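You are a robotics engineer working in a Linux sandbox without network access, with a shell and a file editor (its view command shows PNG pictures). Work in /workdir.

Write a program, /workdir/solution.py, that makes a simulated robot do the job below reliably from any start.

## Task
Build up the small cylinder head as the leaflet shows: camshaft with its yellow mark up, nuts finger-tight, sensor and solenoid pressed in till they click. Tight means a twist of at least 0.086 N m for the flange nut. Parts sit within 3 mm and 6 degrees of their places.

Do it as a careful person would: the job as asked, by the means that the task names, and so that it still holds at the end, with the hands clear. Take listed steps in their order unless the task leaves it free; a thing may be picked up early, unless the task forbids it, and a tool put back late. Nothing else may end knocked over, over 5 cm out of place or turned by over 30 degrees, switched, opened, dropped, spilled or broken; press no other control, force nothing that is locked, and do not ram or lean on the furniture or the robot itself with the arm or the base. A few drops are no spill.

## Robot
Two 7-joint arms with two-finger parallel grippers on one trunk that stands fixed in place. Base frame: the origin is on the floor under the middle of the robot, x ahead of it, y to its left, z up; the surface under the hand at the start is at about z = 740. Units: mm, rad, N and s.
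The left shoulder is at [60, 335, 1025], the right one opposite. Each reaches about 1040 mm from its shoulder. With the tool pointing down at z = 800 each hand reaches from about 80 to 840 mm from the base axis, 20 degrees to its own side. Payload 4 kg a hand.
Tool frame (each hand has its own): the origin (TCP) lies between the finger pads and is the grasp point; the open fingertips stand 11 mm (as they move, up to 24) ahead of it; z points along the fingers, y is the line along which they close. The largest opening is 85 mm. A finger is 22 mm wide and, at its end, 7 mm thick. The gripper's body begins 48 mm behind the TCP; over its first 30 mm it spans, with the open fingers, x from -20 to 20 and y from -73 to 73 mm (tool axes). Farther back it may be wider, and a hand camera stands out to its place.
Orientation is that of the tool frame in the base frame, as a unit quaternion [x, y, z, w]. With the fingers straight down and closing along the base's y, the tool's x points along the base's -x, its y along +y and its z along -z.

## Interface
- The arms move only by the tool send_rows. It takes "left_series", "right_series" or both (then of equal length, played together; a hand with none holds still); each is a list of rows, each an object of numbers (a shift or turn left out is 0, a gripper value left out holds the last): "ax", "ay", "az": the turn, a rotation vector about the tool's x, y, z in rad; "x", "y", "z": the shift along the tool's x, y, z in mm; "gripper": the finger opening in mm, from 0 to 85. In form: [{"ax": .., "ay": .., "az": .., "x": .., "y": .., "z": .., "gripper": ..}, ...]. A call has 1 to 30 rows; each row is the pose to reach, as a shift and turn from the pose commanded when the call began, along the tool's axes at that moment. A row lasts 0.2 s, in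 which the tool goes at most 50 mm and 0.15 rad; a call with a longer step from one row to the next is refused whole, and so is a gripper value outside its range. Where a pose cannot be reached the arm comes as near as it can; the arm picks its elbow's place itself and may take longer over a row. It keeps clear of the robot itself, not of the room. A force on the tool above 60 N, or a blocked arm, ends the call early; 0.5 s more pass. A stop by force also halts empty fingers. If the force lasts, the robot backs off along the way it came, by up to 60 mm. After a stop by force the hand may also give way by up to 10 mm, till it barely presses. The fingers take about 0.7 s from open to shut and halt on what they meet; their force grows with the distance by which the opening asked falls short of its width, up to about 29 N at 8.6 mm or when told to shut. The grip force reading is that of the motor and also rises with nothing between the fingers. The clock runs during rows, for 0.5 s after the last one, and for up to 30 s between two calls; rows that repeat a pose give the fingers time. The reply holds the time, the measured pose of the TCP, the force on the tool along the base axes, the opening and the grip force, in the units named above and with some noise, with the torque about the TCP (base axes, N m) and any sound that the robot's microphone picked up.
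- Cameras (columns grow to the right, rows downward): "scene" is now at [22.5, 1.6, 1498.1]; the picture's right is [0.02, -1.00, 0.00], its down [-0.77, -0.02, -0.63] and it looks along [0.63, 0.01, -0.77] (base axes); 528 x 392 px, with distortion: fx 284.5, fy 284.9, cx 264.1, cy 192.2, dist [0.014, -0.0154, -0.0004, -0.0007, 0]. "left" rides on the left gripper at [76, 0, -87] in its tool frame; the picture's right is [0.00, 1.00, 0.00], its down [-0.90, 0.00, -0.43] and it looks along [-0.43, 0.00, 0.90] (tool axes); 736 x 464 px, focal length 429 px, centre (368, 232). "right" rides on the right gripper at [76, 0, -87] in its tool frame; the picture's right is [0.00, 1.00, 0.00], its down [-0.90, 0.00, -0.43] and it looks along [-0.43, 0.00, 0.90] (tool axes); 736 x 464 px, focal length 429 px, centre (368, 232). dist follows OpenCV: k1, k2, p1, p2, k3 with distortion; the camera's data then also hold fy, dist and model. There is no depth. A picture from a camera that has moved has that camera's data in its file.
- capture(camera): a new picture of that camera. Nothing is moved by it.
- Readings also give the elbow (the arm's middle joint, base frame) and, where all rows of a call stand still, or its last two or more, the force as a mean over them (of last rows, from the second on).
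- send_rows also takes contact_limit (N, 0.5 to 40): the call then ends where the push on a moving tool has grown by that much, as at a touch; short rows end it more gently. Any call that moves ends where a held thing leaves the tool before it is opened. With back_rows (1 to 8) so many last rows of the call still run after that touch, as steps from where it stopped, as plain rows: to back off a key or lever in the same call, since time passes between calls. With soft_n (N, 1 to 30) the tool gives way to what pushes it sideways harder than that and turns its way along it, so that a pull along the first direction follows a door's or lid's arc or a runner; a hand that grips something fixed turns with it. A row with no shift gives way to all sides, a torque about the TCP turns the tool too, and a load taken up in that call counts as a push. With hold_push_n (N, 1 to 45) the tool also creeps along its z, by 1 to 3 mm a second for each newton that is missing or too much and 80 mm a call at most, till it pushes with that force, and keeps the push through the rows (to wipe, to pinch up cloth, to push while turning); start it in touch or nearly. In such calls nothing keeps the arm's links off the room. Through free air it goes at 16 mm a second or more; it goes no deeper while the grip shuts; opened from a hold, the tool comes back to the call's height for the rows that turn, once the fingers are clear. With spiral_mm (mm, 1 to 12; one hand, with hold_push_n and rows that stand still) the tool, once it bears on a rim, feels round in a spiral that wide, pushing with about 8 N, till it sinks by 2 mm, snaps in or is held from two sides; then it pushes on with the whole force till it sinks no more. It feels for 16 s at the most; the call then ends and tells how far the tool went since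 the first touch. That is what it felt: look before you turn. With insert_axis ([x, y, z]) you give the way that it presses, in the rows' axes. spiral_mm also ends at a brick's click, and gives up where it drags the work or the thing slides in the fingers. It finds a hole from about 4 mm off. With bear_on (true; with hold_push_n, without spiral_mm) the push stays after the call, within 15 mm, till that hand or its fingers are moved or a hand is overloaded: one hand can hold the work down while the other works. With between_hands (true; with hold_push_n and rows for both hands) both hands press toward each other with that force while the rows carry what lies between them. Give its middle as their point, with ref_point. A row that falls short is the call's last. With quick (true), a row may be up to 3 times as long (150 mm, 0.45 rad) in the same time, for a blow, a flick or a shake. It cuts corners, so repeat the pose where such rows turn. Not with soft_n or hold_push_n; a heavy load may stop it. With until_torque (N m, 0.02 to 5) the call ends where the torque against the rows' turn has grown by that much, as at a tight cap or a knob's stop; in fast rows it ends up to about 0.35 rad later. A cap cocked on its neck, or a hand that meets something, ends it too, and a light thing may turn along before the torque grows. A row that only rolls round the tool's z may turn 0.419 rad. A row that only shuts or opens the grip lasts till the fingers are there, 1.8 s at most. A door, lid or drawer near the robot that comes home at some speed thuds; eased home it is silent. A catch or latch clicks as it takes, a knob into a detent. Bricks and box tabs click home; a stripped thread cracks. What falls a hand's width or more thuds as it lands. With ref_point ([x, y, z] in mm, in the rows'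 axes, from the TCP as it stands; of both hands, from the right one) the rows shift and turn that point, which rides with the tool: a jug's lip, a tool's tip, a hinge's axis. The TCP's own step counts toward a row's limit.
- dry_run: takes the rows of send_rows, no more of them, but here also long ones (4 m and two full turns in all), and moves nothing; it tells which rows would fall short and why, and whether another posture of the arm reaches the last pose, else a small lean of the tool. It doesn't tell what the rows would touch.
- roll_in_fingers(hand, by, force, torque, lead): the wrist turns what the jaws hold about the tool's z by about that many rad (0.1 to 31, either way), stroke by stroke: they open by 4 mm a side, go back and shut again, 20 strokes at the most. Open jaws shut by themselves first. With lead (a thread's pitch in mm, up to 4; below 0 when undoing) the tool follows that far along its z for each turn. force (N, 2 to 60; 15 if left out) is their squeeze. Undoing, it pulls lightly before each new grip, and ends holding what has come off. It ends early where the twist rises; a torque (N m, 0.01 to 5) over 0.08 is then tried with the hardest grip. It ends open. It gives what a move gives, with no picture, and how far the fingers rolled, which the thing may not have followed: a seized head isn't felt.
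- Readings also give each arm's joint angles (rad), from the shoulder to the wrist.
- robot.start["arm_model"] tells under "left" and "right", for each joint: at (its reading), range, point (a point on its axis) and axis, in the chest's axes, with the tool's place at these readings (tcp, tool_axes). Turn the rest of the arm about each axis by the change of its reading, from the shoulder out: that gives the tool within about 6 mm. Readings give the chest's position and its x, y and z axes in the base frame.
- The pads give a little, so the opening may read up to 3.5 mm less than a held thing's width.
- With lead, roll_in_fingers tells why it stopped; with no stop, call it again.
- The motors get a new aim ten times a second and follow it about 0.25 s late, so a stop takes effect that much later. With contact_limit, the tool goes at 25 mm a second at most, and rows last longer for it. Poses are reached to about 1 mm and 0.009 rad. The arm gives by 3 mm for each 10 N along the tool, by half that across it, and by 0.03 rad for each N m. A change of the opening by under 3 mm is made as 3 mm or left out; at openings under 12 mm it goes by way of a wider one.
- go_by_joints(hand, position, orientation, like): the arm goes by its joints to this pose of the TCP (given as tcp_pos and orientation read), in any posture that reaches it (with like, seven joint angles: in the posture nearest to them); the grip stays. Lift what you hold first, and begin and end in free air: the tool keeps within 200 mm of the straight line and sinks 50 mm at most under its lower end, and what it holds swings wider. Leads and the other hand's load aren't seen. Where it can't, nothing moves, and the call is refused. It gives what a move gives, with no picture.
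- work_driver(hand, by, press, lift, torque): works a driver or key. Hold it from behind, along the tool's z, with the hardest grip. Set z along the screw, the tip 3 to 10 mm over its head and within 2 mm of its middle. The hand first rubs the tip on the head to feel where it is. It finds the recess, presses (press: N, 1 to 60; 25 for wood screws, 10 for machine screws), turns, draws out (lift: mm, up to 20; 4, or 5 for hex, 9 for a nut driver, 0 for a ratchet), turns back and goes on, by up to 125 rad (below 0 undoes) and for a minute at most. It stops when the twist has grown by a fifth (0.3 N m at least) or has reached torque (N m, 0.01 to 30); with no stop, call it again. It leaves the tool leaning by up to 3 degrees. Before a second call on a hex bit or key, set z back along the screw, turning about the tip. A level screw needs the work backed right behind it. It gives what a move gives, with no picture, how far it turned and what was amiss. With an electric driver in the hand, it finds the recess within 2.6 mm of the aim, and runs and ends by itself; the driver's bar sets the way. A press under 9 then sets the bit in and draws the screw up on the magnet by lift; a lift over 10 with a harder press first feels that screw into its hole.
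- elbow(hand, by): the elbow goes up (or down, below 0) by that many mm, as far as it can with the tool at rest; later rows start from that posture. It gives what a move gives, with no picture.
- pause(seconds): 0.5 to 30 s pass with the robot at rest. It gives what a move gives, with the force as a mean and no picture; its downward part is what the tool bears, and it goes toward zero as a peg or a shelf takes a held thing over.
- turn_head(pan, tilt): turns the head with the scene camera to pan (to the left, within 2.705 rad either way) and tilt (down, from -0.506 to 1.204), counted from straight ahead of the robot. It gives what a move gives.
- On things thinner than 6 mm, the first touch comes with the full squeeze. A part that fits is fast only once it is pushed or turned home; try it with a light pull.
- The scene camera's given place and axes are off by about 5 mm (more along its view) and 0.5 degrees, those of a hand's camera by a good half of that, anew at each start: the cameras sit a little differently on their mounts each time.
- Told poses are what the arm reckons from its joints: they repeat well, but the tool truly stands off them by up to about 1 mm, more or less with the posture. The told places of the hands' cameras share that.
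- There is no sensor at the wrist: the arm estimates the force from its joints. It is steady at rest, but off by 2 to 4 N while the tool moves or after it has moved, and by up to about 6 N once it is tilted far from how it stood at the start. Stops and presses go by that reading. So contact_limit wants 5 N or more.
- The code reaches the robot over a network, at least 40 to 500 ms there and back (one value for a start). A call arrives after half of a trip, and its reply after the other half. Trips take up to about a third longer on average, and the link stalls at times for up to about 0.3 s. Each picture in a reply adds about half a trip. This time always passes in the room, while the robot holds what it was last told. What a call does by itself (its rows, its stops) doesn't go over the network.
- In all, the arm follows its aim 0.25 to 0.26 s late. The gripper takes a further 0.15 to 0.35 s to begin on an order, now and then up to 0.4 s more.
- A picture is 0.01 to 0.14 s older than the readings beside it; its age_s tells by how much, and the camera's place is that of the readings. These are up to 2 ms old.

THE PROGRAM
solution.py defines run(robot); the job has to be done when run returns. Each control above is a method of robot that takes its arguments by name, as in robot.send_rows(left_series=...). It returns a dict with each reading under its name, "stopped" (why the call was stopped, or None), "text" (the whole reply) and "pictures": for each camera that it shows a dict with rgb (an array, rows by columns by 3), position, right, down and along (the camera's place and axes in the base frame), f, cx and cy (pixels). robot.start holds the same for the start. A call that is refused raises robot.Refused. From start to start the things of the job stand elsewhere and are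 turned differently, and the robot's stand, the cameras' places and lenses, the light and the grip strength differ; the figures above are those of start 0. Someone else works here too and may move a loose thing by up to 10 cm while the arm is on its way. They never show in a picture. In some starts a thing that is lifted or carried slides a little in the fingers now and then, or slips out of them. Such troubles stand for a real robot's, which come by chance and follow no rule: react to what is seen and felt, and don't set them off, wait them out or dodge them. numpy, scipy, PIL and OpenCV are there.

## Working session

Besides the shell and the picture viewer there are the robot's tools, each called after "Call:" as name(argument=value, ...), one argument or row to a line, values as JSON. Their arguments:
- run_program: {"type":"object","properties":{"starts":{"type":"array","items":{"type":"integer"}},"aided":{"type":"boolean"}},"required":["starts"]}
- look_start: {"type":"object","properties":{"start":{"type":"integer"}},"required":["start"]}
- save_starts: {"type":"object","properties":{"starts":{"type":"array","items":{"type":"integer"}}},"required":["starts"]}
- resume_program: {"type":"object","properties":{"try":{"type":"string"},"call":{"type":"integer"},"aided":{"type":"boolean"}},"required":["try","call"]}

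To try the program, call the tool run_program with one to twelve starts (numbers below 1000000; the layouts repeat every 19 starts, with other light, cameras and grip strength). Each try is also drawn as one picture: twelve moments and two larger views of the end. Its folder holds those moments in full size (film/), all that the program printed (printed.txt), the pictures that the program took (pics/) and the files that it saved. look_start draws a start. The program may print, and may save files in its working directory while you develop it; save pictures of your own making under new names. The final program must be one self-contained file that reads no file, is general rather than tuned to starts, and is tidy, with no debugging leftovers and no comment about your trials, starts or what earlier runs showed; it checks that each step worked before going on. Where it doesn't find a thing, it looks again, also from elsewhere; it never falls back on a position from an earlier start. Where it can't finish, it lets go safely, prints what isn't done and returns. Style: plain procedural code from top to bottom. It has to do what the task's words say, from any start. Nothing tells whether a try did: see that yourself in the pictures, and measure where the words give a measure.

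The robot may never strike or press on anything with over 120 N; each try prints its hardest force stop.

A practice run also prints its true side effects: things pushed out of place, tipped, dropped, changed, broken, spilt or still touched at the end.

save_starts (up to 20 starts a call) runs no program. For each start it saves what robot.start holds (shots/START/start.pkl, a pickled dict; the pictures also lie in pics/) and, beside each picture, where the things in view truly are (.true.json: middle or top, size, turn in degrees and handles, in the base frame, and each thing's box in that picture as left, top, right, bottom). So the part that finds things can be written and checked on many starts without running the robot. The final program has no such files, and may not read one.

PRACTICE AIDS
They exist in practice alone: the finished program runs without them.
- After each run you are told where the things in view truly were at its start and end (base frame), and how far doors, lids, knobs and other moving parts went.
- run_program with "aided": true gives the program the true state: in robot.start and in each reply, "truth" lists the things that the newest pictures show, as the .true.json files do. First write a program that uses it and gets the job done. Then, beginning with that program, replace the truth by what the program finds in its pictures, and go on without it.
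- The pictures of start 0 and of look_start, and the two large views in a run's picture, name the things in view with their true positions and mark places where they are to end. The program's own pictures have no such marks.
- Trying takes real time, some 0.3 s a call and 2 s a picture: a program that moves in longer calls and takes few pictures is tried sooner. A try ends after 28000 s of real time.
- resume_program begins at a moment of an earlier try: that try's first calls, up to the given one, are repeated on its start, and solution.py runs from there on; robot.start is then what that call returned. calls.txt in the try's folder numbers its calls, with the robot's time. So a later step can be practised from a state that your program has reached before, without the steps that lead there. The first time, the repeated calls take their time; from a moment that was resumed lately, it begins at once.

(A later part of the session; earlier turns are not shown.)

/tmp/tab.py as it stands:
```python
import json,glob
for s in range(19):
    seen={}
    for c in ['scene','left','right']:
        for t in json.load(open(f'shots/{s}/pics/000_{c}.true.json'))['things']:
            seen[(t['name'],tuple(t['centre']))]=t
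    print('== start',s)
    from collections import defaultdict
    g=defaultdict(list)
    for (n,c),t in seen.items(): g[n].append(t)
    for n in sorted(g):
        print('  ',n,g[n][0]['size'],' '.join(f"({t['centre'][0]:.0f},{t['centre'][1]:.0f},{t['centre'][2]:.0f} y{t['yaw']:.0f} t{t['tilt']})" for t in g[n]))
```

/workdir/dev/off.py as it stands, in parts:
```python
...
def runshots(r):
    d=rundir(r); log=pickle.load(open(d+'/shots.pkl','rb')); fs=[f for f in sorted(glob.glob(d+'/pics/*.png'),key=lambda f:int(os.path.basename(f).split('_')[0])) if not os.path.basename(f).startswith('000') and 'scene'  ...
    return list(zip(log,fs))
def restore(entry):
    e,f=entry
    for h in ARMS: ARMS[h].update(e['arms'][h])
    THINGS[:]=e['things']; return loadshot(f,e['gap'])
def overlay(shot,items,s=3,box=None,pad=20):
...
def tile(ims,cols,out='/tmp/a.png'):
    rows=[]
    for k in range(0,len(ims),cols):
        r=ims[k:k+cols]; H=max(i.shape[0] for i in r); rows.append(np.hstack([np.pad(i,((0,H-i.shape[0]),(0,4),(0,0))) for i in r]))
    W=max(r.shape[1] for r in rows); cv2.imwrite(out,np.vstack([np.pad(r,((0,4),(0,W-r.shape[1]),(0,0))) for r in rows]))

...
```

View /workdir/start0/pics/000_scene.png

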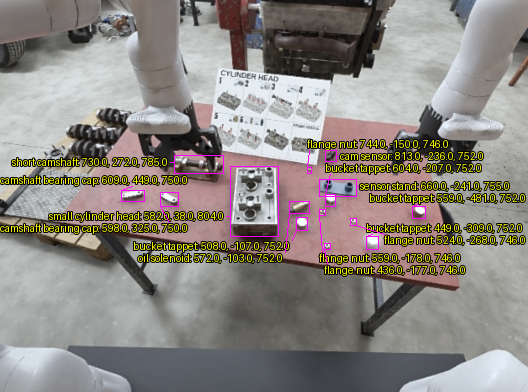

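```bash
cd /workdir; python3 /tmp/tab.py | cut -c1-400 | head -60
```

```text
== start 0
   bucket tappet [30.0, 30.0, 24.0] (604,-207,752 y-79 t0) (508,-107,752 y-90 t0) (559,-481,752 y-10 t0) (449,-309,752 y-23 t0)
   cam sensor [25.0, 25.0, 56.0] (813,-236,752 y34 t93)
   camshaft bearing cap [18.0, 66.0, 20.0] (609,449,750 y16 t0) (598,325,750 y151 t0)
   flange nut [17.0, 15.0, 12.0] (744,-150,746 y-52 t0) (524,-268,746 y-171 t0) (559,-178,746 y-172 t0) (436,-177,746 y21 t0)
   oil solenoid [25.0, 25.0, 68.0] (572,-103,752 y-152 t92)
   sensor stand [120.0, 50.0, 31.0] (660,-241,755 y-99 t0)
   short camshaft [230.0, 45.0, 42.0] (730,272,785 y-99 t0)
   small cylinder head [224.0, 132.0, 127.0] (582,38,804 y1 t0)
== start 1
   bucket tappet [30.0, 30.0, 24.0] (594,-18,752 y-108 t0) (756,-287,752 y-49 t0) (523,-100,752 y60 t0) (507,-45,752 y-15 t0)
   cam sensor [25.0, 25.0, 56.0] (756,-19,752 y-92 t93)
   camshaft bearing cap [18.0, 66.0, 20.0] (462,347,750 y149 t0) (332,381,750 y-24 t0)
   camshaft rest [170.0, 70.0, 46.0] (545,423,763 y-81 t0)
   flange nut [17.0, 15.0, 12.0] (703,160,746 y-119 t0) (477,-349,746 y168 t0) (827,-141,746 y-46 t0) (633,-306,746 y-56 t0)
   oil solenoid [25.0, 25.0, 68.0] (411,-51,752 y123 t92)
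   sensor stand [120.0, 50.0, 31.0] (682,-109,755 y-76 t0)
   short camshaft [230.0, 45.0, 42.0] (542,437,785 y-81 t0)
   small cylinder head [224.0, 132.0, 127.0] (508,156,804 y158 t0)
== start 2
   bucket tappet [30.0, 30.0, 24.0] (425,173,752 y-100 t0) (466,-364,752 y19 t0) (693,-231,752 y-156 t0) (401,-399,752 y25 t0)
   cam sensor [25.0, 25.0, 56.0] (683,-150,752 y59 t93)
   camshaft bearing cap [18.0, 66.0, 20.0] (348,342,750 y19 t0) (479,107,750 y-54 t0)
   camshaft rest [170.0, 70.0, 46.0] (559,333,763 y-103 t0)
   flange nut [17.0, 15.0, 12.0] (547,-487,746 y31 t0) (534,-317,746 y-147 t0) (737,-313,746 y5 t0) (566,-229,746 y-143 t0)
   oil solenoid [25.0, 25.0, 68.0] (483,-251,752 y141 t92)
   sensor stand [120.0, 50.0, 31.0] (621,-248,755 y-85 t0)
   short camshaft [230.0, 45.0, 42.0] (562,348,785 y-103 t0)
   small cylinder head [224.0, 132.0, 127.0] (488,-51,804 y-1 t0)
== start 3
   bucket tappet [30.0, 30.0, 24.0] (334,-19,752 y-114 t0) (302,-75,752 y-149 t0) (368,-171,752 y88 t0) (390,92,752 y103 t0)
   cam sensor [25.0, 25.0, 56.0] (559,-293,752 y52 t93)
   camshaft bearing cap [18.0, 66.0, 20.0] (308,285,750 y138 t0) (411,179,750 y1 t0)
   camshaft rest [170.0, 70.0, 46.0] (535,375,763 y-61 t0)
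   flange nut [17.0, 15.0, 12.0] (508,-56,746 y105 t0) (618,36,746 y128 t0) (598,-77,746 y-4 t0) (462,-120,746 y104 t0)
   oil solenoid [25.0, 25.0, 68.0] (385,-76,752 y79 t92)
   sensor stand [120.0, 50.0, 31.0] (540,-148,755 y-90 t0)
   short camshaft [230.0, 45.0, 42.0] (528,388,785 y-61 t0)
   small cylinder head [224.0, 132.0, 127.0] (511,130,804 y-93 t0)
== start 4
   bucket tappet [30.0, 30.0, 24.0] (381,203,752 y59 t0) (288,-319,752 y-157 t0) (539,-112,752 y-13 t0) (363,-133,752 y59 t0)
   cam sensor [25.0, 25.0, 56.0] (637,-297,752 y-141 t93)
   camshaft bearing cap [18.0, 66.0, 20.0] (451,273,750 y-12 t0) (372,69,750 y-127 t0)
   camshaft rest [170.0, 70.0, 46.0] (530,322,763 y-96 t0)
   flange nut [17.0, 15.0, 12.0] (414,-450,746 y-48 t0) (516,-302,746 y-143 t0) (601,-99,746 y-165 t0) (374,-26,746 y101 t0)
   oil solenoid [25.0, 25.0, 68.0] (442,-203,752 y-122 t92)
   sensor stand [120.0, 50.0, 31.0] (532,-215,755 y-99 t0)
   short camshaft [230.0, 45.0, 42.0] (532,337,785 y-96 t0)
   small cylinder head [224.0, 132.0, 127.0] (524,81,804 y-94 t0)
== start 5
   bucket tappet [30.0, 30.0, 24.0] (458,-189,752 y170 t0) (359,-17,752 y79 t0) (298,-297,752 y124 t0) (418,-57,752 y132 t0)
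   cam sensor [25.0, 25.0, 56.0] (395,-139,752 y58 t93)
   camshaft bearing cap [18.0, 66.0, 20.0] (347,177,750 y131 t0) (384,413,750 y129 t0)
   camshaft rest [170.0, 70.0, 46.0] (579,401,763 y-88 t0)
   flange nut [17.0, 15.0, 12.0] (562,-84,746 y-107 t0) (406,183,746 y-162 t0) (390,-304,746 y-121 t0) (423,-5,746 y-97 t0)
   oil solenoid [25.0, 25.0, 68.0] (326,-215,752 y65 t92)
   sensor stand [120.0, 50.0, 31.0] (530,-168,755 y-94 t0)
   short camshaft [230.0, 45.0, 42.0] (578,416,785 y-88 t0)
   small cylinder head [224.0, 132.0, 127.0] (542,146,804 y-110 t0)
== start 6
```

View /workdir/runs/010_start102/film.png

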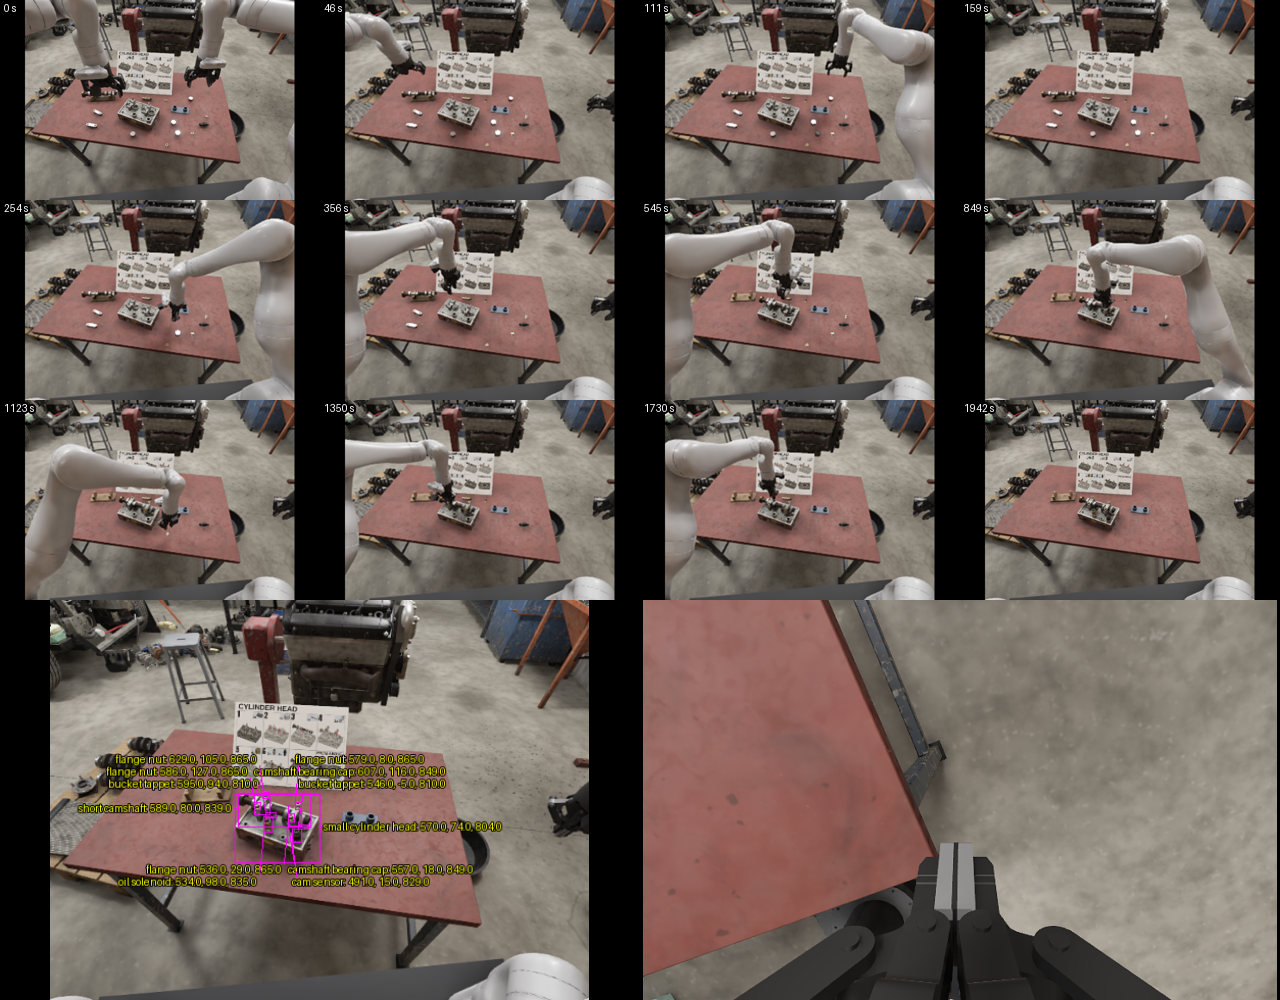

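```bash
cd /workdir; grep -n -B7 -A3 "LOST" runs/010_start1{01,07,09,11}/log.txt | cut -c1-300 | sed 's/runs.010_start//' | head -120; cat /tmp/t8.py
```

```text
107/log.txt-412-1492.8    felt <[-0.06 0.31 0.31] [0.24 0.08 0.15]> p=[493.5 112.3 766.2] F=[1 1.2 1.2] T=[-0.2 0.01 0.08] gap=36.3 gf=0.1 j7=1.662
107/log.txt-413-1495.1    settled <[0.85 0.5 0.03] [-0.12 -0.25 0.07]>
107/log.txt-414-1496.7    shut p=[492.9 113.1 766.8] F=[1.3 1.3 -0.2] T=[-0.31 -0.1 0.18] gap=23.9 gf=40.2 j7=1.66
107/log.txt-415-1498.4       shot 103 right
107/log.txt-416-1498.4    held <[-0 -0.13 -0.11] [0.63 0.34 0]> 0.67 <[-0 -0.13 -0.11] [0.63 0.34 0]> 0.67
107/log.txt-417-1498.4    bring over 0 37
107/log.txt-418-1502.5    reply right stopped (right hand): the held thing left the tool | heard: thud p=[493.2 110 976.2] F=[1.7 1.6 -0.2] T=[-0.13 0.06 0.09] gap=0.0 gf=32.0 j7=1.663
107/log.txt:419:1502.5 LOST solenoid p=[493.2 110 976.2] F=[1.7 1.6 -0.2] T=[-0.13 0.06 0.09] gap=0.0 gf=32.0 j7=1.663
107/log.txt-420-1516.7       shot 104 left
107/log.txt-421-1516.7    things sol[435 130]0.48
107/log.txt-422-1532.1       shot 105 right
--
109/log.txt-27- 128.8    felt <[-0.78 0.1 -0.13] [0.36 -0.1 0.13]> p=[618.8 -316.4 779.2] F=[0.4 0.7 -1] T=[-0.15 -0.17 0.1] gap=43.9 gf=0.1 j7=-0.007
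109/log.txt-28- 131.6    settled <[0.27 -0.33 0.17] [-0.11 0.03 0.23]>
109/log.txt-29- 133.4    shut p=[619.5 -315.8 779.2] F=[1 0.7 -0.9] T=[-0.04 -0.07 0.09] gap=29.7 gf=36.9 j7=0.0
109/log.txt-30- 135.6       shot 13 right
109/log.txt-31- 135.6    held <[-0.29 0.01 -0.05] [0 -0.43 0.09]> 0.67 <[-0.29 0.01 -0.05] [0 -0.43 0.09]> 0.67
109/log.txt-32- 135.6    bring over 2.15 44
109/log.txt-33- 141.0    reply right stopped (right hand): the held thing left the tool | heard: thud p=[632 -117.4 973.2] F=[-2.4 7.7 -1.5] T=[-0.74 -0.47 0.06] gap=0.0 gf=27.8 j7=0.038
109/log.txt:34: 141.0 LOST tappet p=[632 -117.4 973.2] F=[-2.4 7.7 -1.5] T=[-0.74 -0.47 0.06] gap=0.0 gf=27.8 j7=0.038
109/log.txt-35- 145.7       shot 14 right
109/log.txt-36- 145.7    things sta[805 -110]0.56 sen[759 -49]0.31 tap[622 -54]0.63 tap[735 -193]0.66 tap[689 9]0.66 nut[689 -70]0.63 nut[708 -314]0.76
109/log.txt-37- 153.4       shot 15 right
--
109/log.txt-40- 163.4       shot 16 right
109/log.txt-41- 163.4    hover [0.33 0.18 -0] <[-0.36 0.11 -0] [0 0 0]> 0.54
109/log.txt-42- 168.9    settled <[-0.39 0.35 -0.32] [-0.08 0.1 -0.04]>
109/log.txt-43- 171.5    felt <[-0.32 -0.15 0.48] [-0.08 0.1 -0.04]> p=[622 -53.7 778.6] F=[0.4 -0.1 -0.2] T=[-0.01 -0.18 0.1] gap=44.6 gf=0.1 j7=0.129
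109/log.txt-44- 174.2    settled <[0.1 0.42 -0.02] [-0.08 0.1 -0.04]>
109/log.txt-45- 176.0    shut p=[622.8 -53.8 779.3] F=[0 0.1 -0.7] T=[0.01 -0.12 -0.01] gap=29.7 gf=36.7 j7=0.131
109/log.txt-46- 177.8    reply right stopped in row 5 (right hand): the held thing left the tool |  p=[622.3 -53.7 822.7] F=[-0.3 -0.3 -0.7] T=[0.05 -0.19 -0.08] gap=0.0 gf=28.4 j7=0.143
109/log.txt:47: 177.8 LOST tappet p=[622.3 -53.7 822.7] F=[-0.3 -0.3 -0.7] T=[0.05 -0.19 -0.08] gap=0.0 gf=28.4 j7=0.143
109/log.txt-48- 186.0       shot 17 right
109/log.txt-49- 186.0    things sta[806 -110]0.57 sen[763 -43]0.49 tap[689 9]0.65 tap[736 -193]0.63 tap[626 -54]0.53 nut[690 -69]0.66 nut[708 -314]0.76 nut[889 -214]0.63
109/log.txt-50- 193.2       shot 18 right
--
111/log.txt-488-1828.4    felt <[0.29 0.15 -0.39] [-0.08 0.05 0.25]> p=[359 47.5 766.2] F=[-0.2 -0.8 2.6] T=[-0.28 0.38 0.2] gap=37.5 gf=0.1 j7=-2.801
111/log.txt-489-1830.7    settled <[0.6 -0.1 -0.17] [0.26 0 -0.14]>
111/log.txt-490-1832.3    shut p=[359.2 47.8 766.3] F=[-0.5 -1.2 2.7] T=[-0.19 0.45 0.09] gap=23.5 gf=38.0 j7=-2.8
111/log.txt-491-1834.0       shot 115 right
111/log.txt-492-1834.0    held <[0.02 0.01 -0.47] [0.08 -0.13 -0.02]> 0.64 <[0.18 0.02 -0.71] [0.08 -0.13 -0.02]> 0.64
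111/log.txt-493-1834.0    bring over 0.03 37
111/log.txt-494-1836.3    reply right stopped in row 5 (right hand): the held thing left the tool |  p=[358.9 49 961.8] F=[0.3 2.1 -0.1] T=[-0.41 0.25 -0.15] gap=0.0 gf=31.1 j7=-2.255
111/log.txt:495:1836.3 LOST sensor p=[358.9 49 961.8] F=[0.3 2.1 -0.1] T=[-0.41 0.25 -0.15] gap=0.0 gf=31.1 j7=-2.255
111/log.txt-496-1837.5    reply right None | heard: thud p=[358.6 49.3 976.4] F=[0.8 -2 1] T=[-0.09 0.36 0.11] gap=0.0 gf=30.8 j7=-2.192
111/log.txt-497-1851.1       shot 116 left
111/log.txt-498-1851.1    things
import sys; sys.path.insert(0,'/workdir/dev')
from off import *
MID={'tappet':12,'cap':10,'nut':6,'solenoid':34,'sensor':28,'camshaft':-15}
def true_of(e,kind,p):
    c=[t for t in e['truth'] if KIND[t['name']]==kind]
    return min(c,key=lambda t:norm(t['centre']-p)) if c else None
for d in sorted(glob.glob(sys.argv[1])):
    S=runshots(d); print('==',d[-8:]); last=None
    for k,(e,f) in enumerate(S):
        a=e['arms'][e['hand']]
        if not a['held']: last=None; continue
        pic=json.load(open(f[:-4]+'.json')); pic={k:np.array(v) for k,v in pic.items() if k in('position','right','down','along')}
        tool=told_place(pic)@inv(a['camera']); kind=a['held']['kind']; pose=tool@a['as_taken']; p=apply(pose,[0,0,MID[kind]]); t=true_of(e,kind,p)
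        if t is None: continue
        off=(t['centre']-p)@tool[:3,:3]; tilt=np.degrees(np.arccos(pose[2,2])) if kind!='camshaft' else 0
        cur=np.r_[off,t['tilt']-tilt]
        if (norm(off)>2.2 or abs(cur[3])>3.5) and (last is None or norm(cur-last)>1.5): print(k,'%.0f'%e['time'],kind,np.round(off,1),'tilt',t['tilt'],'exp %.0f'%tilt,'gap',e['gap'])
        last=cur
```

```bash
cd /workdir; cat runs/010_start102/log.txt | cut -c1-300 | sed -n '215,290p'; tail -75 runs/010_start102/log.txt | cut -c1-300 | head -40
```

```text
 546.8    head <[-0.04 -0.23 -0.07] [-0 0.01 -0.02]> 0.82
 551.4    settled <[-0.18 -0.79 -0.5] [0.14 -0.22 0.07]>
 551.4       shot 62 left
 551.4    held <[-0.02 -0.03 0.03] [-0.09 -0 -0.18]> 0.68 <[-0.02 -0.03 0.03] [-0.09 -0 -0.18]> 0.68
 551.4    head <[0.09 -0.1 0.17] [-0.01 0.02 -0.02]> 0.79
 554.7    settled <[0.08 0.34 0.07] [-0.12 0.17 0.08]>
 560.7    felt <[-0.06 -0.38 -2.02] [0.04 0.21 -0.08]> p=[557.1 18.1 862.1] F=[-0.2 1.7 3.8] T=[-0.07 0.11 0.07] gap=66.4 gf=33.8 j7=1.267
 560.7    proud cap 0.02
 560.7       shot 63 left
 564.6       shot 64 left
 564.6    head <[-0.17 0 -0.07] [0.02 0 -0.02]> 0.8
 564.6    inspect cap [0.26 -0.08 -0.69] <[-0.05 0.27 -0.69] [-0.05 0.51 -0.01]> 0.8
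 581.4       shot 65 right
 581.4    things nut[363 -78]0.71 nut[421 -236]0.90
 581.4 PLAN nut 2 right seat
 588.7       shot 66 right
 588.7    hover [-0.01 -0.33 0.12] <[0.14 0.3 0.12] [3.61 0 0]> 0.88
 593.0    settled <[0.07 0.47 -0.3] [0.14 0.19 -0.16]>
 595.5    felt <[-0.11 -0.06 1] [0.14 0.1 -0.03]> p=[362.7 -78.2 766.7] F=[0 -1.4 0.4] T=[0.22 0.09 0.14] gap=27.3 gf=0.2 j7=-0.82
 597.8    settled <[0.07 -0.2 -0.1] [0.14 -0.43 0.22]>
 599.1    shut p=[362.7 -78.1 767.7] F=[0.3 -1.1 0.1] T=[-0.03 0.15 0.14] gap=13.3 gf=34.0 j7=-0.805
 600.9       shot 67 right
 600.9    held <[-0.09 -0.02 -0.35] [-0.01 -0.23 -0.03]> 0.55 <[1.83 0.01 -2.94] [-0.02 0.55 0]> 0.61
 600.9    bring over 2.02 27
 612.7       shot 68 right
 612.7    held <[0.09 -0.02 -0.22] [0 -0.76 -0.04]> 0.68 <[2.28 0.02 -3.06] [0 1.19 0.01]> 0.7
 612.7    head <[-0.29 0.2 -0.11] [-0.1 -0.03 0.01]> 0.75
 617.0    settled <[-0.46 -0.15 0.5] [0 0.04 0.47]>
 617.0       shot 69 right
 617.0    held <[0.1 0.01 -0.13] [-0.01 -0.17 -0.03]> 0.68 <[2.44 0.04 -3.14] [-0.01 2.87 0.04]> 0.71
 617.0    head <[0.07 -0 -0.1] [0 0.01 -0]> 0.71
 618.8    settled <[-0.36 -0.15 -0.05] [-0.01 0.14 -0.2]>
 621.3    reply right stopped in row 8 (right hand): the force on the tool changed by as much as was asked |  p=[579 7.4 894.3] F=[0.2 -0.6 -0.9] T=[0.11 0.12 0.32] gap=13.3 gf=33.8 j7=1.923
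 621.3    felt <[0.28 -0.12 -10.74] [-0.01 -0.11 -0.14]> p=[579 7.4 894.3] F=[0.2 -0.6 -0.9] T=[0.11 0.12 0.32] gap=13.3 gf=33.8 j7=1.923
 621.3    proud nut 8.74
 621.3       shot 70 right
 627.5    first turn 3 [-0.9 0 -0.5] p=[578.1 7.4 893.8] F=[-2.3 -1.2 4.9] T=[-0.24 -0.01 0.24] gap=13.3 gf=33.7 j7=-0.674
 629.3    felt <[0.04 -0.01 4] [0 -0.11 -0.01]> p=[578.2 7.4 893.8] F=[-0.6 0 -0.6] T=[-0.18 -0.1 0.23] gap=13.3 gf=33.3 j7=-0.674
 629.3    pull [1.7 1.2 -5.5] 8.24
 692.8    reply right None | fingers rolled: 14.835 | strokes: 6 p=[578.7 7.4 891.3] F=[0.6 -0.1 -0.2] T=[0.02 0.01 0.12] gap=21.2 gf=0.1 j7=-2.786
 692.8    rolled 17.84 [0.07 -0.11 32.61]
 765.1    reply right None | fingers rolled: 15.708 | strokes: 6 p=[578.9 7.4 886.5] F=[0.5 -0.5 0.1] T=[0.06 0.41 0.17] gap=21.2 gf=0.1 j7=-2.806
 765.1    rolled 33.54 [0.27 -0.11 27.81]
 803.2    reply right the twist at the wrist rose to the torque asked for | fingers rolled: 4.276 | strokes: 4 p=[578.5 7.2 886.4] F=[-0.3 -1.3 0.6] T=[0.09 -0.1 0.21] gap=21.2 gf=0.0 j7=-0.215
 803.2    rolled 37.82 [-0.13 -0.31 27.71]
 803.2    TIGHT
 806.1       shot 71 right
 806.1    head <[0.31 0.4 -0.22] [-0.03 -0.03 0]> 0.73
 806.1    inspect nut [-0.02 0.12 0.84] <[-0.1 -0.07 0.84] [21.56 -0.1 0.02]> 0.83
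 816.6       shot 72 right
 816.6    things sen[473 -320]0.69 nut[530 -353]0.85 nut[421 -236]0.70
 816.6 PLAN nut 2.01 right seat
 824.0       shot 73 right
 824.0    hover [-0.04 0.03 0.12] <[0 -0.05 0.12] [2.41 0 -0]> 0.88
 828.3    settled <[0.42 0.2 -0.49] [0.05 -0.01 0]>
 830.8    felt <[-0.63 -0.45 0.41] [-0.1 -0.11 0.05]> p=[420.4 -236.2 767.3] F=[0 0.4 0.7] T=[-0.08 0.05 0.25] gap=27.5 gf=0.1 j7=-0.098
 833.1    settled <[0.21 0.41 -0.79] [0.05 -0.01 0]>
 834.5    shut p=[421.6 -236.2 768.4] F=[0 -0.9 0.4] T=[0.1 0.03 0.09] gap=12.8 gf=34.3 j7=-0.094
 836.3       shot 74 right
 836.3    held <[-0.17 0.02 -0.33] [0.01 -0.26 -0.03]> 0.43 <[1.79 0.03 -2.99] [0.02 0.4 -0]> 0.5
 836.3    bring over 2.01 27
 846.4       shot 75 right
 846.4    held <[0.22 0.13 -0.2] [-0.03 0.65 -0]> 0.32 <[7.1 -0.13 9.01] [-0.02 17.67 0.02]> 0.3
 846.4    head <[0.18 0.21 0.17] [0.01 -0.03 -0]> 0.75
 851.0    settled <[0.11 0.81 0.09] [-0.14 -0.26 0.25]>
 851.0       shot 76 right
 851.0    held <[0.16 0 -0.21] [-0.02 0.3 -0.01]> 0.35 <[3.48 -0.09 9.15] [0 2.87 0]> 0.38
 851.0    head <[0 -0.24 0.08] [0.02 0 -0.03]> 0.72
 855.2    settled <[0.06 0.33 -0.04] [-0.04 0.07 0.25]>
 857.7    reply right stopped in row 9 (right hand): the force on the tool changed by as much as was asked |  p=[536.5 28.8 894.5] F=[-0.9 -1 0.4] T=[0.12 0.01 0.15] gap=12.8 gf=33.8 j7=-1.536
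 857.7    felt <[-0.05 -0.09 -10.14] [0.47 -0.32 -0.02]> p=[536.5 28.8 894.5] F=[-0.9 -1 0.4] T=[0.12 0.01 0.15] gap=12.8 gf=33.8 j7=-1.536
 857.7    proud nut 8.14
 857.7       shot 77 right
 861.2    first turn 1.31 [-0.6 0 -0.2] p=[535.9 28.8 894.3] F=[-2.4 -2.3 3.8] T=[0.03 0.39 -0.05] gap=12.8 gf=33.1 j7=-2.583
 863.0    felt <[-0.04 0.02 4] [0 0 0]> p=[535.9 28.9 894.3] F=[-1.8 -1.3 -2.4] T=[0.08 0.32 -0.07] gap=12.8 gf=33.8 j7=-2.583
 863.0    pull [0.6 1 -6.2] 7.94
1752.2       shot 105 right
1752.2    things sol[711 24]0.52
1752.2 PLAN solenoid 0.47 right seat
1763.2       shot 106 right
1763.2    hover [4.74 -1.01 -0.46] <[0.45 4.83 0.35] [0 -0.82 0.62]> 0.62
1768.3    settled <[0.19 0.19 -0.29] [0.27 0.01 0.14]>
1771.5    felt <[0.99 -1.07 -0.7] [0.02 -0.19 -0.04]> p=[711.7 5.4 767.7] F=[0.2 1.7 2.2] T=[-0.67 0.09 0.14] gap=36.8 gf=0.1 j7=1.761
1774.0    settled <[-0.27 -0.68 -0.29] [0.04 0.17 -0.02]>
1775.3    shut p=[712.3 4.9 765.9] F=[1.2 0.8 2.1] T=[-0.41 0.18 0.39] gap=23.5 gf=33.8 j7=1.772
1777.1       shot 107 right
1777.1    held <[-0.07 -0.02 0.18] [-0.35 0.23 0.09]> 0.7 <[-0.07 -0.02 0.18] [-0.35 0.23 0.09]> 0.7
1777.1    bring over 0.18 37
1787.6       shot 108 right
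1787.6    held <[2.24 0.07 0.02] [0.29 -2.18 -0.09]> 0.49 <[0.94 0.03 2.76] [0.34 -1.68 -0.1]> 0.68
1787.6    head <[0.3 -0.32 -0.2] [-0.16 0.01 0]> 0.66
1789.9    settled <[-0.25 0.1 0.03] [0.2 0.04 0.25]>
1789.9       shot 109 right
1789.9    held <[0.08 -0.06 -0.1] [-0.06 -0.16 0.02]> 0.66 <[0.08 -0.06 -0.1] [-0.06 -0.16 0.02]> 0.66
1789.9    head <[-0.25 0.12 -0.18] [-0.04 0.02 -0.02]> 0.61
1794.3    settled <[-0.07 0.49 0.6] [-0.2 0.44 -0.19]>
1799.8    reply right stopped in row 22 (right hand): the force on the tool changed by as much as was asked |  p=[519.4 93 857.4] F=[-0.3 -1 1.6] T=[-0.24 0.14 0.29] gap=23.5 gf=34.0 j7=1.018
1799.8    felt <[-2.11 -0.33 -2.68] [0.29 -0.43 0]> p=[519.4 93 857.4] F=[-0.3 -1 1.6] T=[-0.24 0.14 0.29] gap=23.5 gf=34.0 j7=1.018
1799.8    proud solenoid 1.4
1799.8       shot 110 right
1803.5       shot 111 right
1803.5    head <[-0.13 0.13 0.14] [0.01 -0 0.03]> 0.69
1803.5    inspect solenoid [0.02 -0.05 1.25] <[0.03 0.04 1.25] [0 0.05 0.07]> 0.68
1816.2       shot 112 right
1820.2    settled <[-0.82 -0.55 0.05] [-0.09 0.22 0.06]>
1824.3    felt <[0.2 0.01 -2.75] [-0.09 0.16 0.28]> p=[534.1 97.9 893.9] F=[0.4 0.3 3.1] T=[0.03 0.24 0.33] gap=0.0 gf=23.8 j7=-1.388
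1827.1    reply right None | heard: snap p=[534.3 98.4 892.8] F=[-3.5 -2.2 19] T=[-0.33 0.33 0.21] gap=0.0 gf=23.9 j7=-1.388
1827.1    pushed 20 [0.2 0.5 -1.1] p=[534.3 98.4 892.8] F=[-3.5 -2.2 19] T=[-0.33 0.33 0.21] gap=0.0 gf=23.9 j7=-1.388
1827.1    CLICK -0.35
1829.1       shot 113 right
1829.1    head <[0.39 0.49 -0.32] [0.05 -0 0]> 0.77
1829.1    inspect solenoid [0.01 0.01 1.15] <[-0.01 -0 1.15] [-0.01 0.17 -0.12]> 0.69
1838.5       shot 114 right
1838.5    things sta[602 -195]0.47 sen[473 -320]0.71
1838.5 PLAN sensor 0.77 right seat
1852.0       shot 115 right
```

```bash
cd /workdir; grep -rl "dry_run" runs/*/calls.txt runs/*/solution.py dev 2>/dev/null | head; grep -h -i -A3 "dry" runs/00*/printed.txt | cut -c1-400 | head -20; python3 - <<'E'
import sys; sys.path.insert(0,'/workdir/dev')
from off import *
ims=[]
for r in ('101','107'):
    S=runshots('/workdir/runs/010_start'+r); s=restore(S[-1])
    ims.append(overlay(s,[],s=2,box=(180,20,560,400)))
tile(ims,2)
E
```

```text
(no output)
```

View /tmp/a.png

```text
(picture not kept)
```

```bash
cd /workdir; cat /tmp/t7.py; python3 /tmp/t8.py 'runs/010_*'
```

```text
import sys; sys.path.insert(0,'/workdir/dev')
from off import *
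S=runshots(9)
for k,(e,f) in enumerate(S):
    if e['arms'][e['hand']]['held'] and k in(15,16,21,34,40,46,52,58,66,67,97,98,107,108):
        s=restore(S[k]); print(k,ARMS[s['hand']]['held']['kind'],end=''); t=time.time(); remeasure_held(s)
print(time.time()-t)
s=restore(S[45+1]); print(mark_roll(s,the('camshaft')['pose'])); s=restore(S[112]); print(mark_roll(s,the('camshaft')['pose']))
s=restore(S[38]); print(mark_roll(s,the('camshaft')['pose']))
p=the('camshaft')['pose']; print(np.round(sample(tints(s)['yellow'],project(s,apply(p,ring(-124,21,pitch=2)[:,:3]))),2))
== start100
== start101
43 407 camshaft [1.1 0.4 1.8] tilt 5 exp 0 gap 23.6
44 411 camshaft [0.2 0.5 1.3] tilt 4 exp 0 gap 23.6
51 475 cap [-1.  -0.2  3.8] tilt 1 exp 0 gap 66.3
== start102
14 132 tappet [-0.7 -0.7  2.6] tilt 0 exp 0 gap 29.6
108 1788 solenoid [ 0.4 -0.5  3.2] tilt 1 exp 0 gap 23.5
109 1790 solenoid [ 0.2 -0.1  2.9] tilt 0 exp 2 gap 23.5
== start103
== start104
== start105
== start106
== start107
28 251 tappet [-0.1  0.1  2.5] tilt 1 exp 1 gap 29.7
80 1054 nut [ 3.2  0.2 -2.1] tilt 19 exp 1 gap 12.9
108 1576 solenoid [1.5 0.5 1.6] tilt 92 exp 92 gap 23.9
== start108
== start109
28 299 tappet [-0.9 -0.5  4.8] tilt 1 exp 1 gap 29.7
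== start110
== start111
35 314 tappet [-0.9  0.1  4.2] tilt 1 exp 0 gap 29.5
42 380 camshaft [1.1 0.1 2. ] tilt 4 exp 0 gap 23.5
69 601 nut [ 0.8  0.6 -1.9] tilt 5 exp 1 gap 12.8
```

```bash
cd /workdir; grep -n -B14 -A6 "shot 80 " runs/010_start107/log.txt | cut -c1-260; cat > /tmp/mkheld.py <<'E'
import sys; sys.path.insert(0,'/workdir/dev')
from off import *
# sequences of held shots with truth
MID={'tappet':12,'cap':10,'nut':6,'solenoid':34,'sensor':28,'camshaft':-15}
seqs=[]
for d in sorted(glob.glob('/workdir/runs/010_*')):
    S=runshots(d); cur=None
    for k,(e,f) in enumerate(S):
        a=e['arms'][e['hand']]
        if not a['held']: cur=None; continue
        if cur is None: cur=[]; seqs.append(cur)
        cur.append((d,k,e,f))
print(len(seqs),[len(s) for s in seqs])
pickle.dump(seqs,open('/tmp/held.pkl','wb'))
E
python3 /tmp/mkheld.py
```

```text
296-1034.0       shot 78 left
297-1034.0    held <[0.08 0.06 0.1] [-0.03 1.06 -0.02]> 0.33 <[4.8 -0.18 8.92] [-0.01 13.1 0.01]> 0.25
298-1034.0    head <[-0.07 -0.35 0.04] [-0.05 0.04 -0]> 0.65
299-1035.9    settled <[0.01 0.05 0.09] [-0.07 0.15 0.2]>
300-1035.9       shot 79 left
301-1035.9    held <[-0.1 -0.01 0.03] [0.01 0.08 -0.02]> 0.32 <[4.53 -0.2 7.56] [-0.01 4.03 0.01]> 0.33
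302-1035.9    head <[0.13 0.08 -0.38] [0.05 0 0.01]> 0.63
303-1040.0    settled <[0.37 -0.01 0.42] [-0.12 -0.1 0.42]>
304-1042.2    reply left stopped in row 7 (left hand): the force on the tool changed by as much as was asked |  p=[632.6 142.4 895] F=[-0.3 -0.6 0.4] T=[-0.11 -0.3 0.09] gap=12.9 gf=40.0 j7=0.216
305-1042.2    felt <[0.94 0.06 -12.6] [0.03 0.56 -0.06]> p=[632.6 142.4 895] F=[-0.3 -0.6 0.4] T=[-0.11 -0.3 0.09] gap=12.9 gf=40.0 j7=0.216
306-1042.2    proud nut 10.57
307-1054.1    reply left None | the left tool went since the first touch: [-2.2, -9.1, -1.9] p=[630.3 133.2 893.2] F=[6.3 -2.7 6.2] T=[-0.03 -0.27 -0.13] gap=12.9 gf=40.1 j7=0.206
308-1054.1    pushed 10 [-2.3 -9.2 -1.8] p=[630.3 133.2 893.2] F=[6.3 -2.7 6.2] T=[-0.03 -0.27 -0.13] gap=12.9 gf=40.1 j7=0.206
309-1054.1    SPIRAL proud nut 8.77
310:1054.1       shot 80 left
311-1060.0    first turn 2.64 [-2.6 -0.8 -1.9] p=[627.7 132.4 891.3] F=[-5 -0.6 3.8] T=[0.07 -0.02 0.22] gap=12.9 gf=39.3 j7=2.604
312-1061.7    felt <[-0.24 0.05 4] [0 0.09 0.24]> p=[627.9 132.4 891.3] F=[-3.1 -2 -0.8] T=[0.01 -0.02 0.2] gap=12.9 gf=39.6 j7=2.608
313-1061.7    pull [1.9 -1.4 -4.6] 6.94
314-1067.1    reply left the jaws are shut, and hold nothing | fingers rolled: 0.0 | strokes: 0 p=[633 141.7 894.9] F=[-0.7 0 -1.7] T=[0 -0.26 -0.04] gap=0.0 gf=30.6 j7=2.616
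315-1067.1    rolled 2.64 [0.21 -0.83 35.93]
316-1067.1    NOT TIGHT
160 [4, 4, 4, 4, 4, 4, 4, 4, 4, 4, 4, 4, 4, 4, 4, 4, 4, 4, 1, 4, 4, 4, 4, 4, 4, 1, 4, 4, 4, 4, 1, 1, 4, 1, 1, 4, 4, 4, 4, 4, 4, 4, 4, 4, 4, 1, 4, 1, 4, 4, 4, 1, 4, 4, 1, 4, 1, 4, 4, 4, 4, 4, 1, 4, 4, 4, 1, 4, 1, 4, 4, 4, 4, 4, 4, 4, 4, 4, 4, 4, 4, 4, 1, 4, 4, 4, 4, 4, 4, 4, 4, 1, 4, 1, 4, 4, 4, 4, 4, 4, 4, 4, 4, 4, 4, 4, 4, 4, 4, 1, 4, 4, 1, 4, 4, 4, 4, 4, 4, 4, 4, 4, 4, 4, 4, 1, 4, 4, 4, 4, 4, 4, 4, 4, 4, 4, 4, 4, 4, 4, 4, 1, 4, 4, 4, 4, 4, 4, 4, 4, 4, 1, 1, 4, 4, 4, 1, 4, 1, 1]
```

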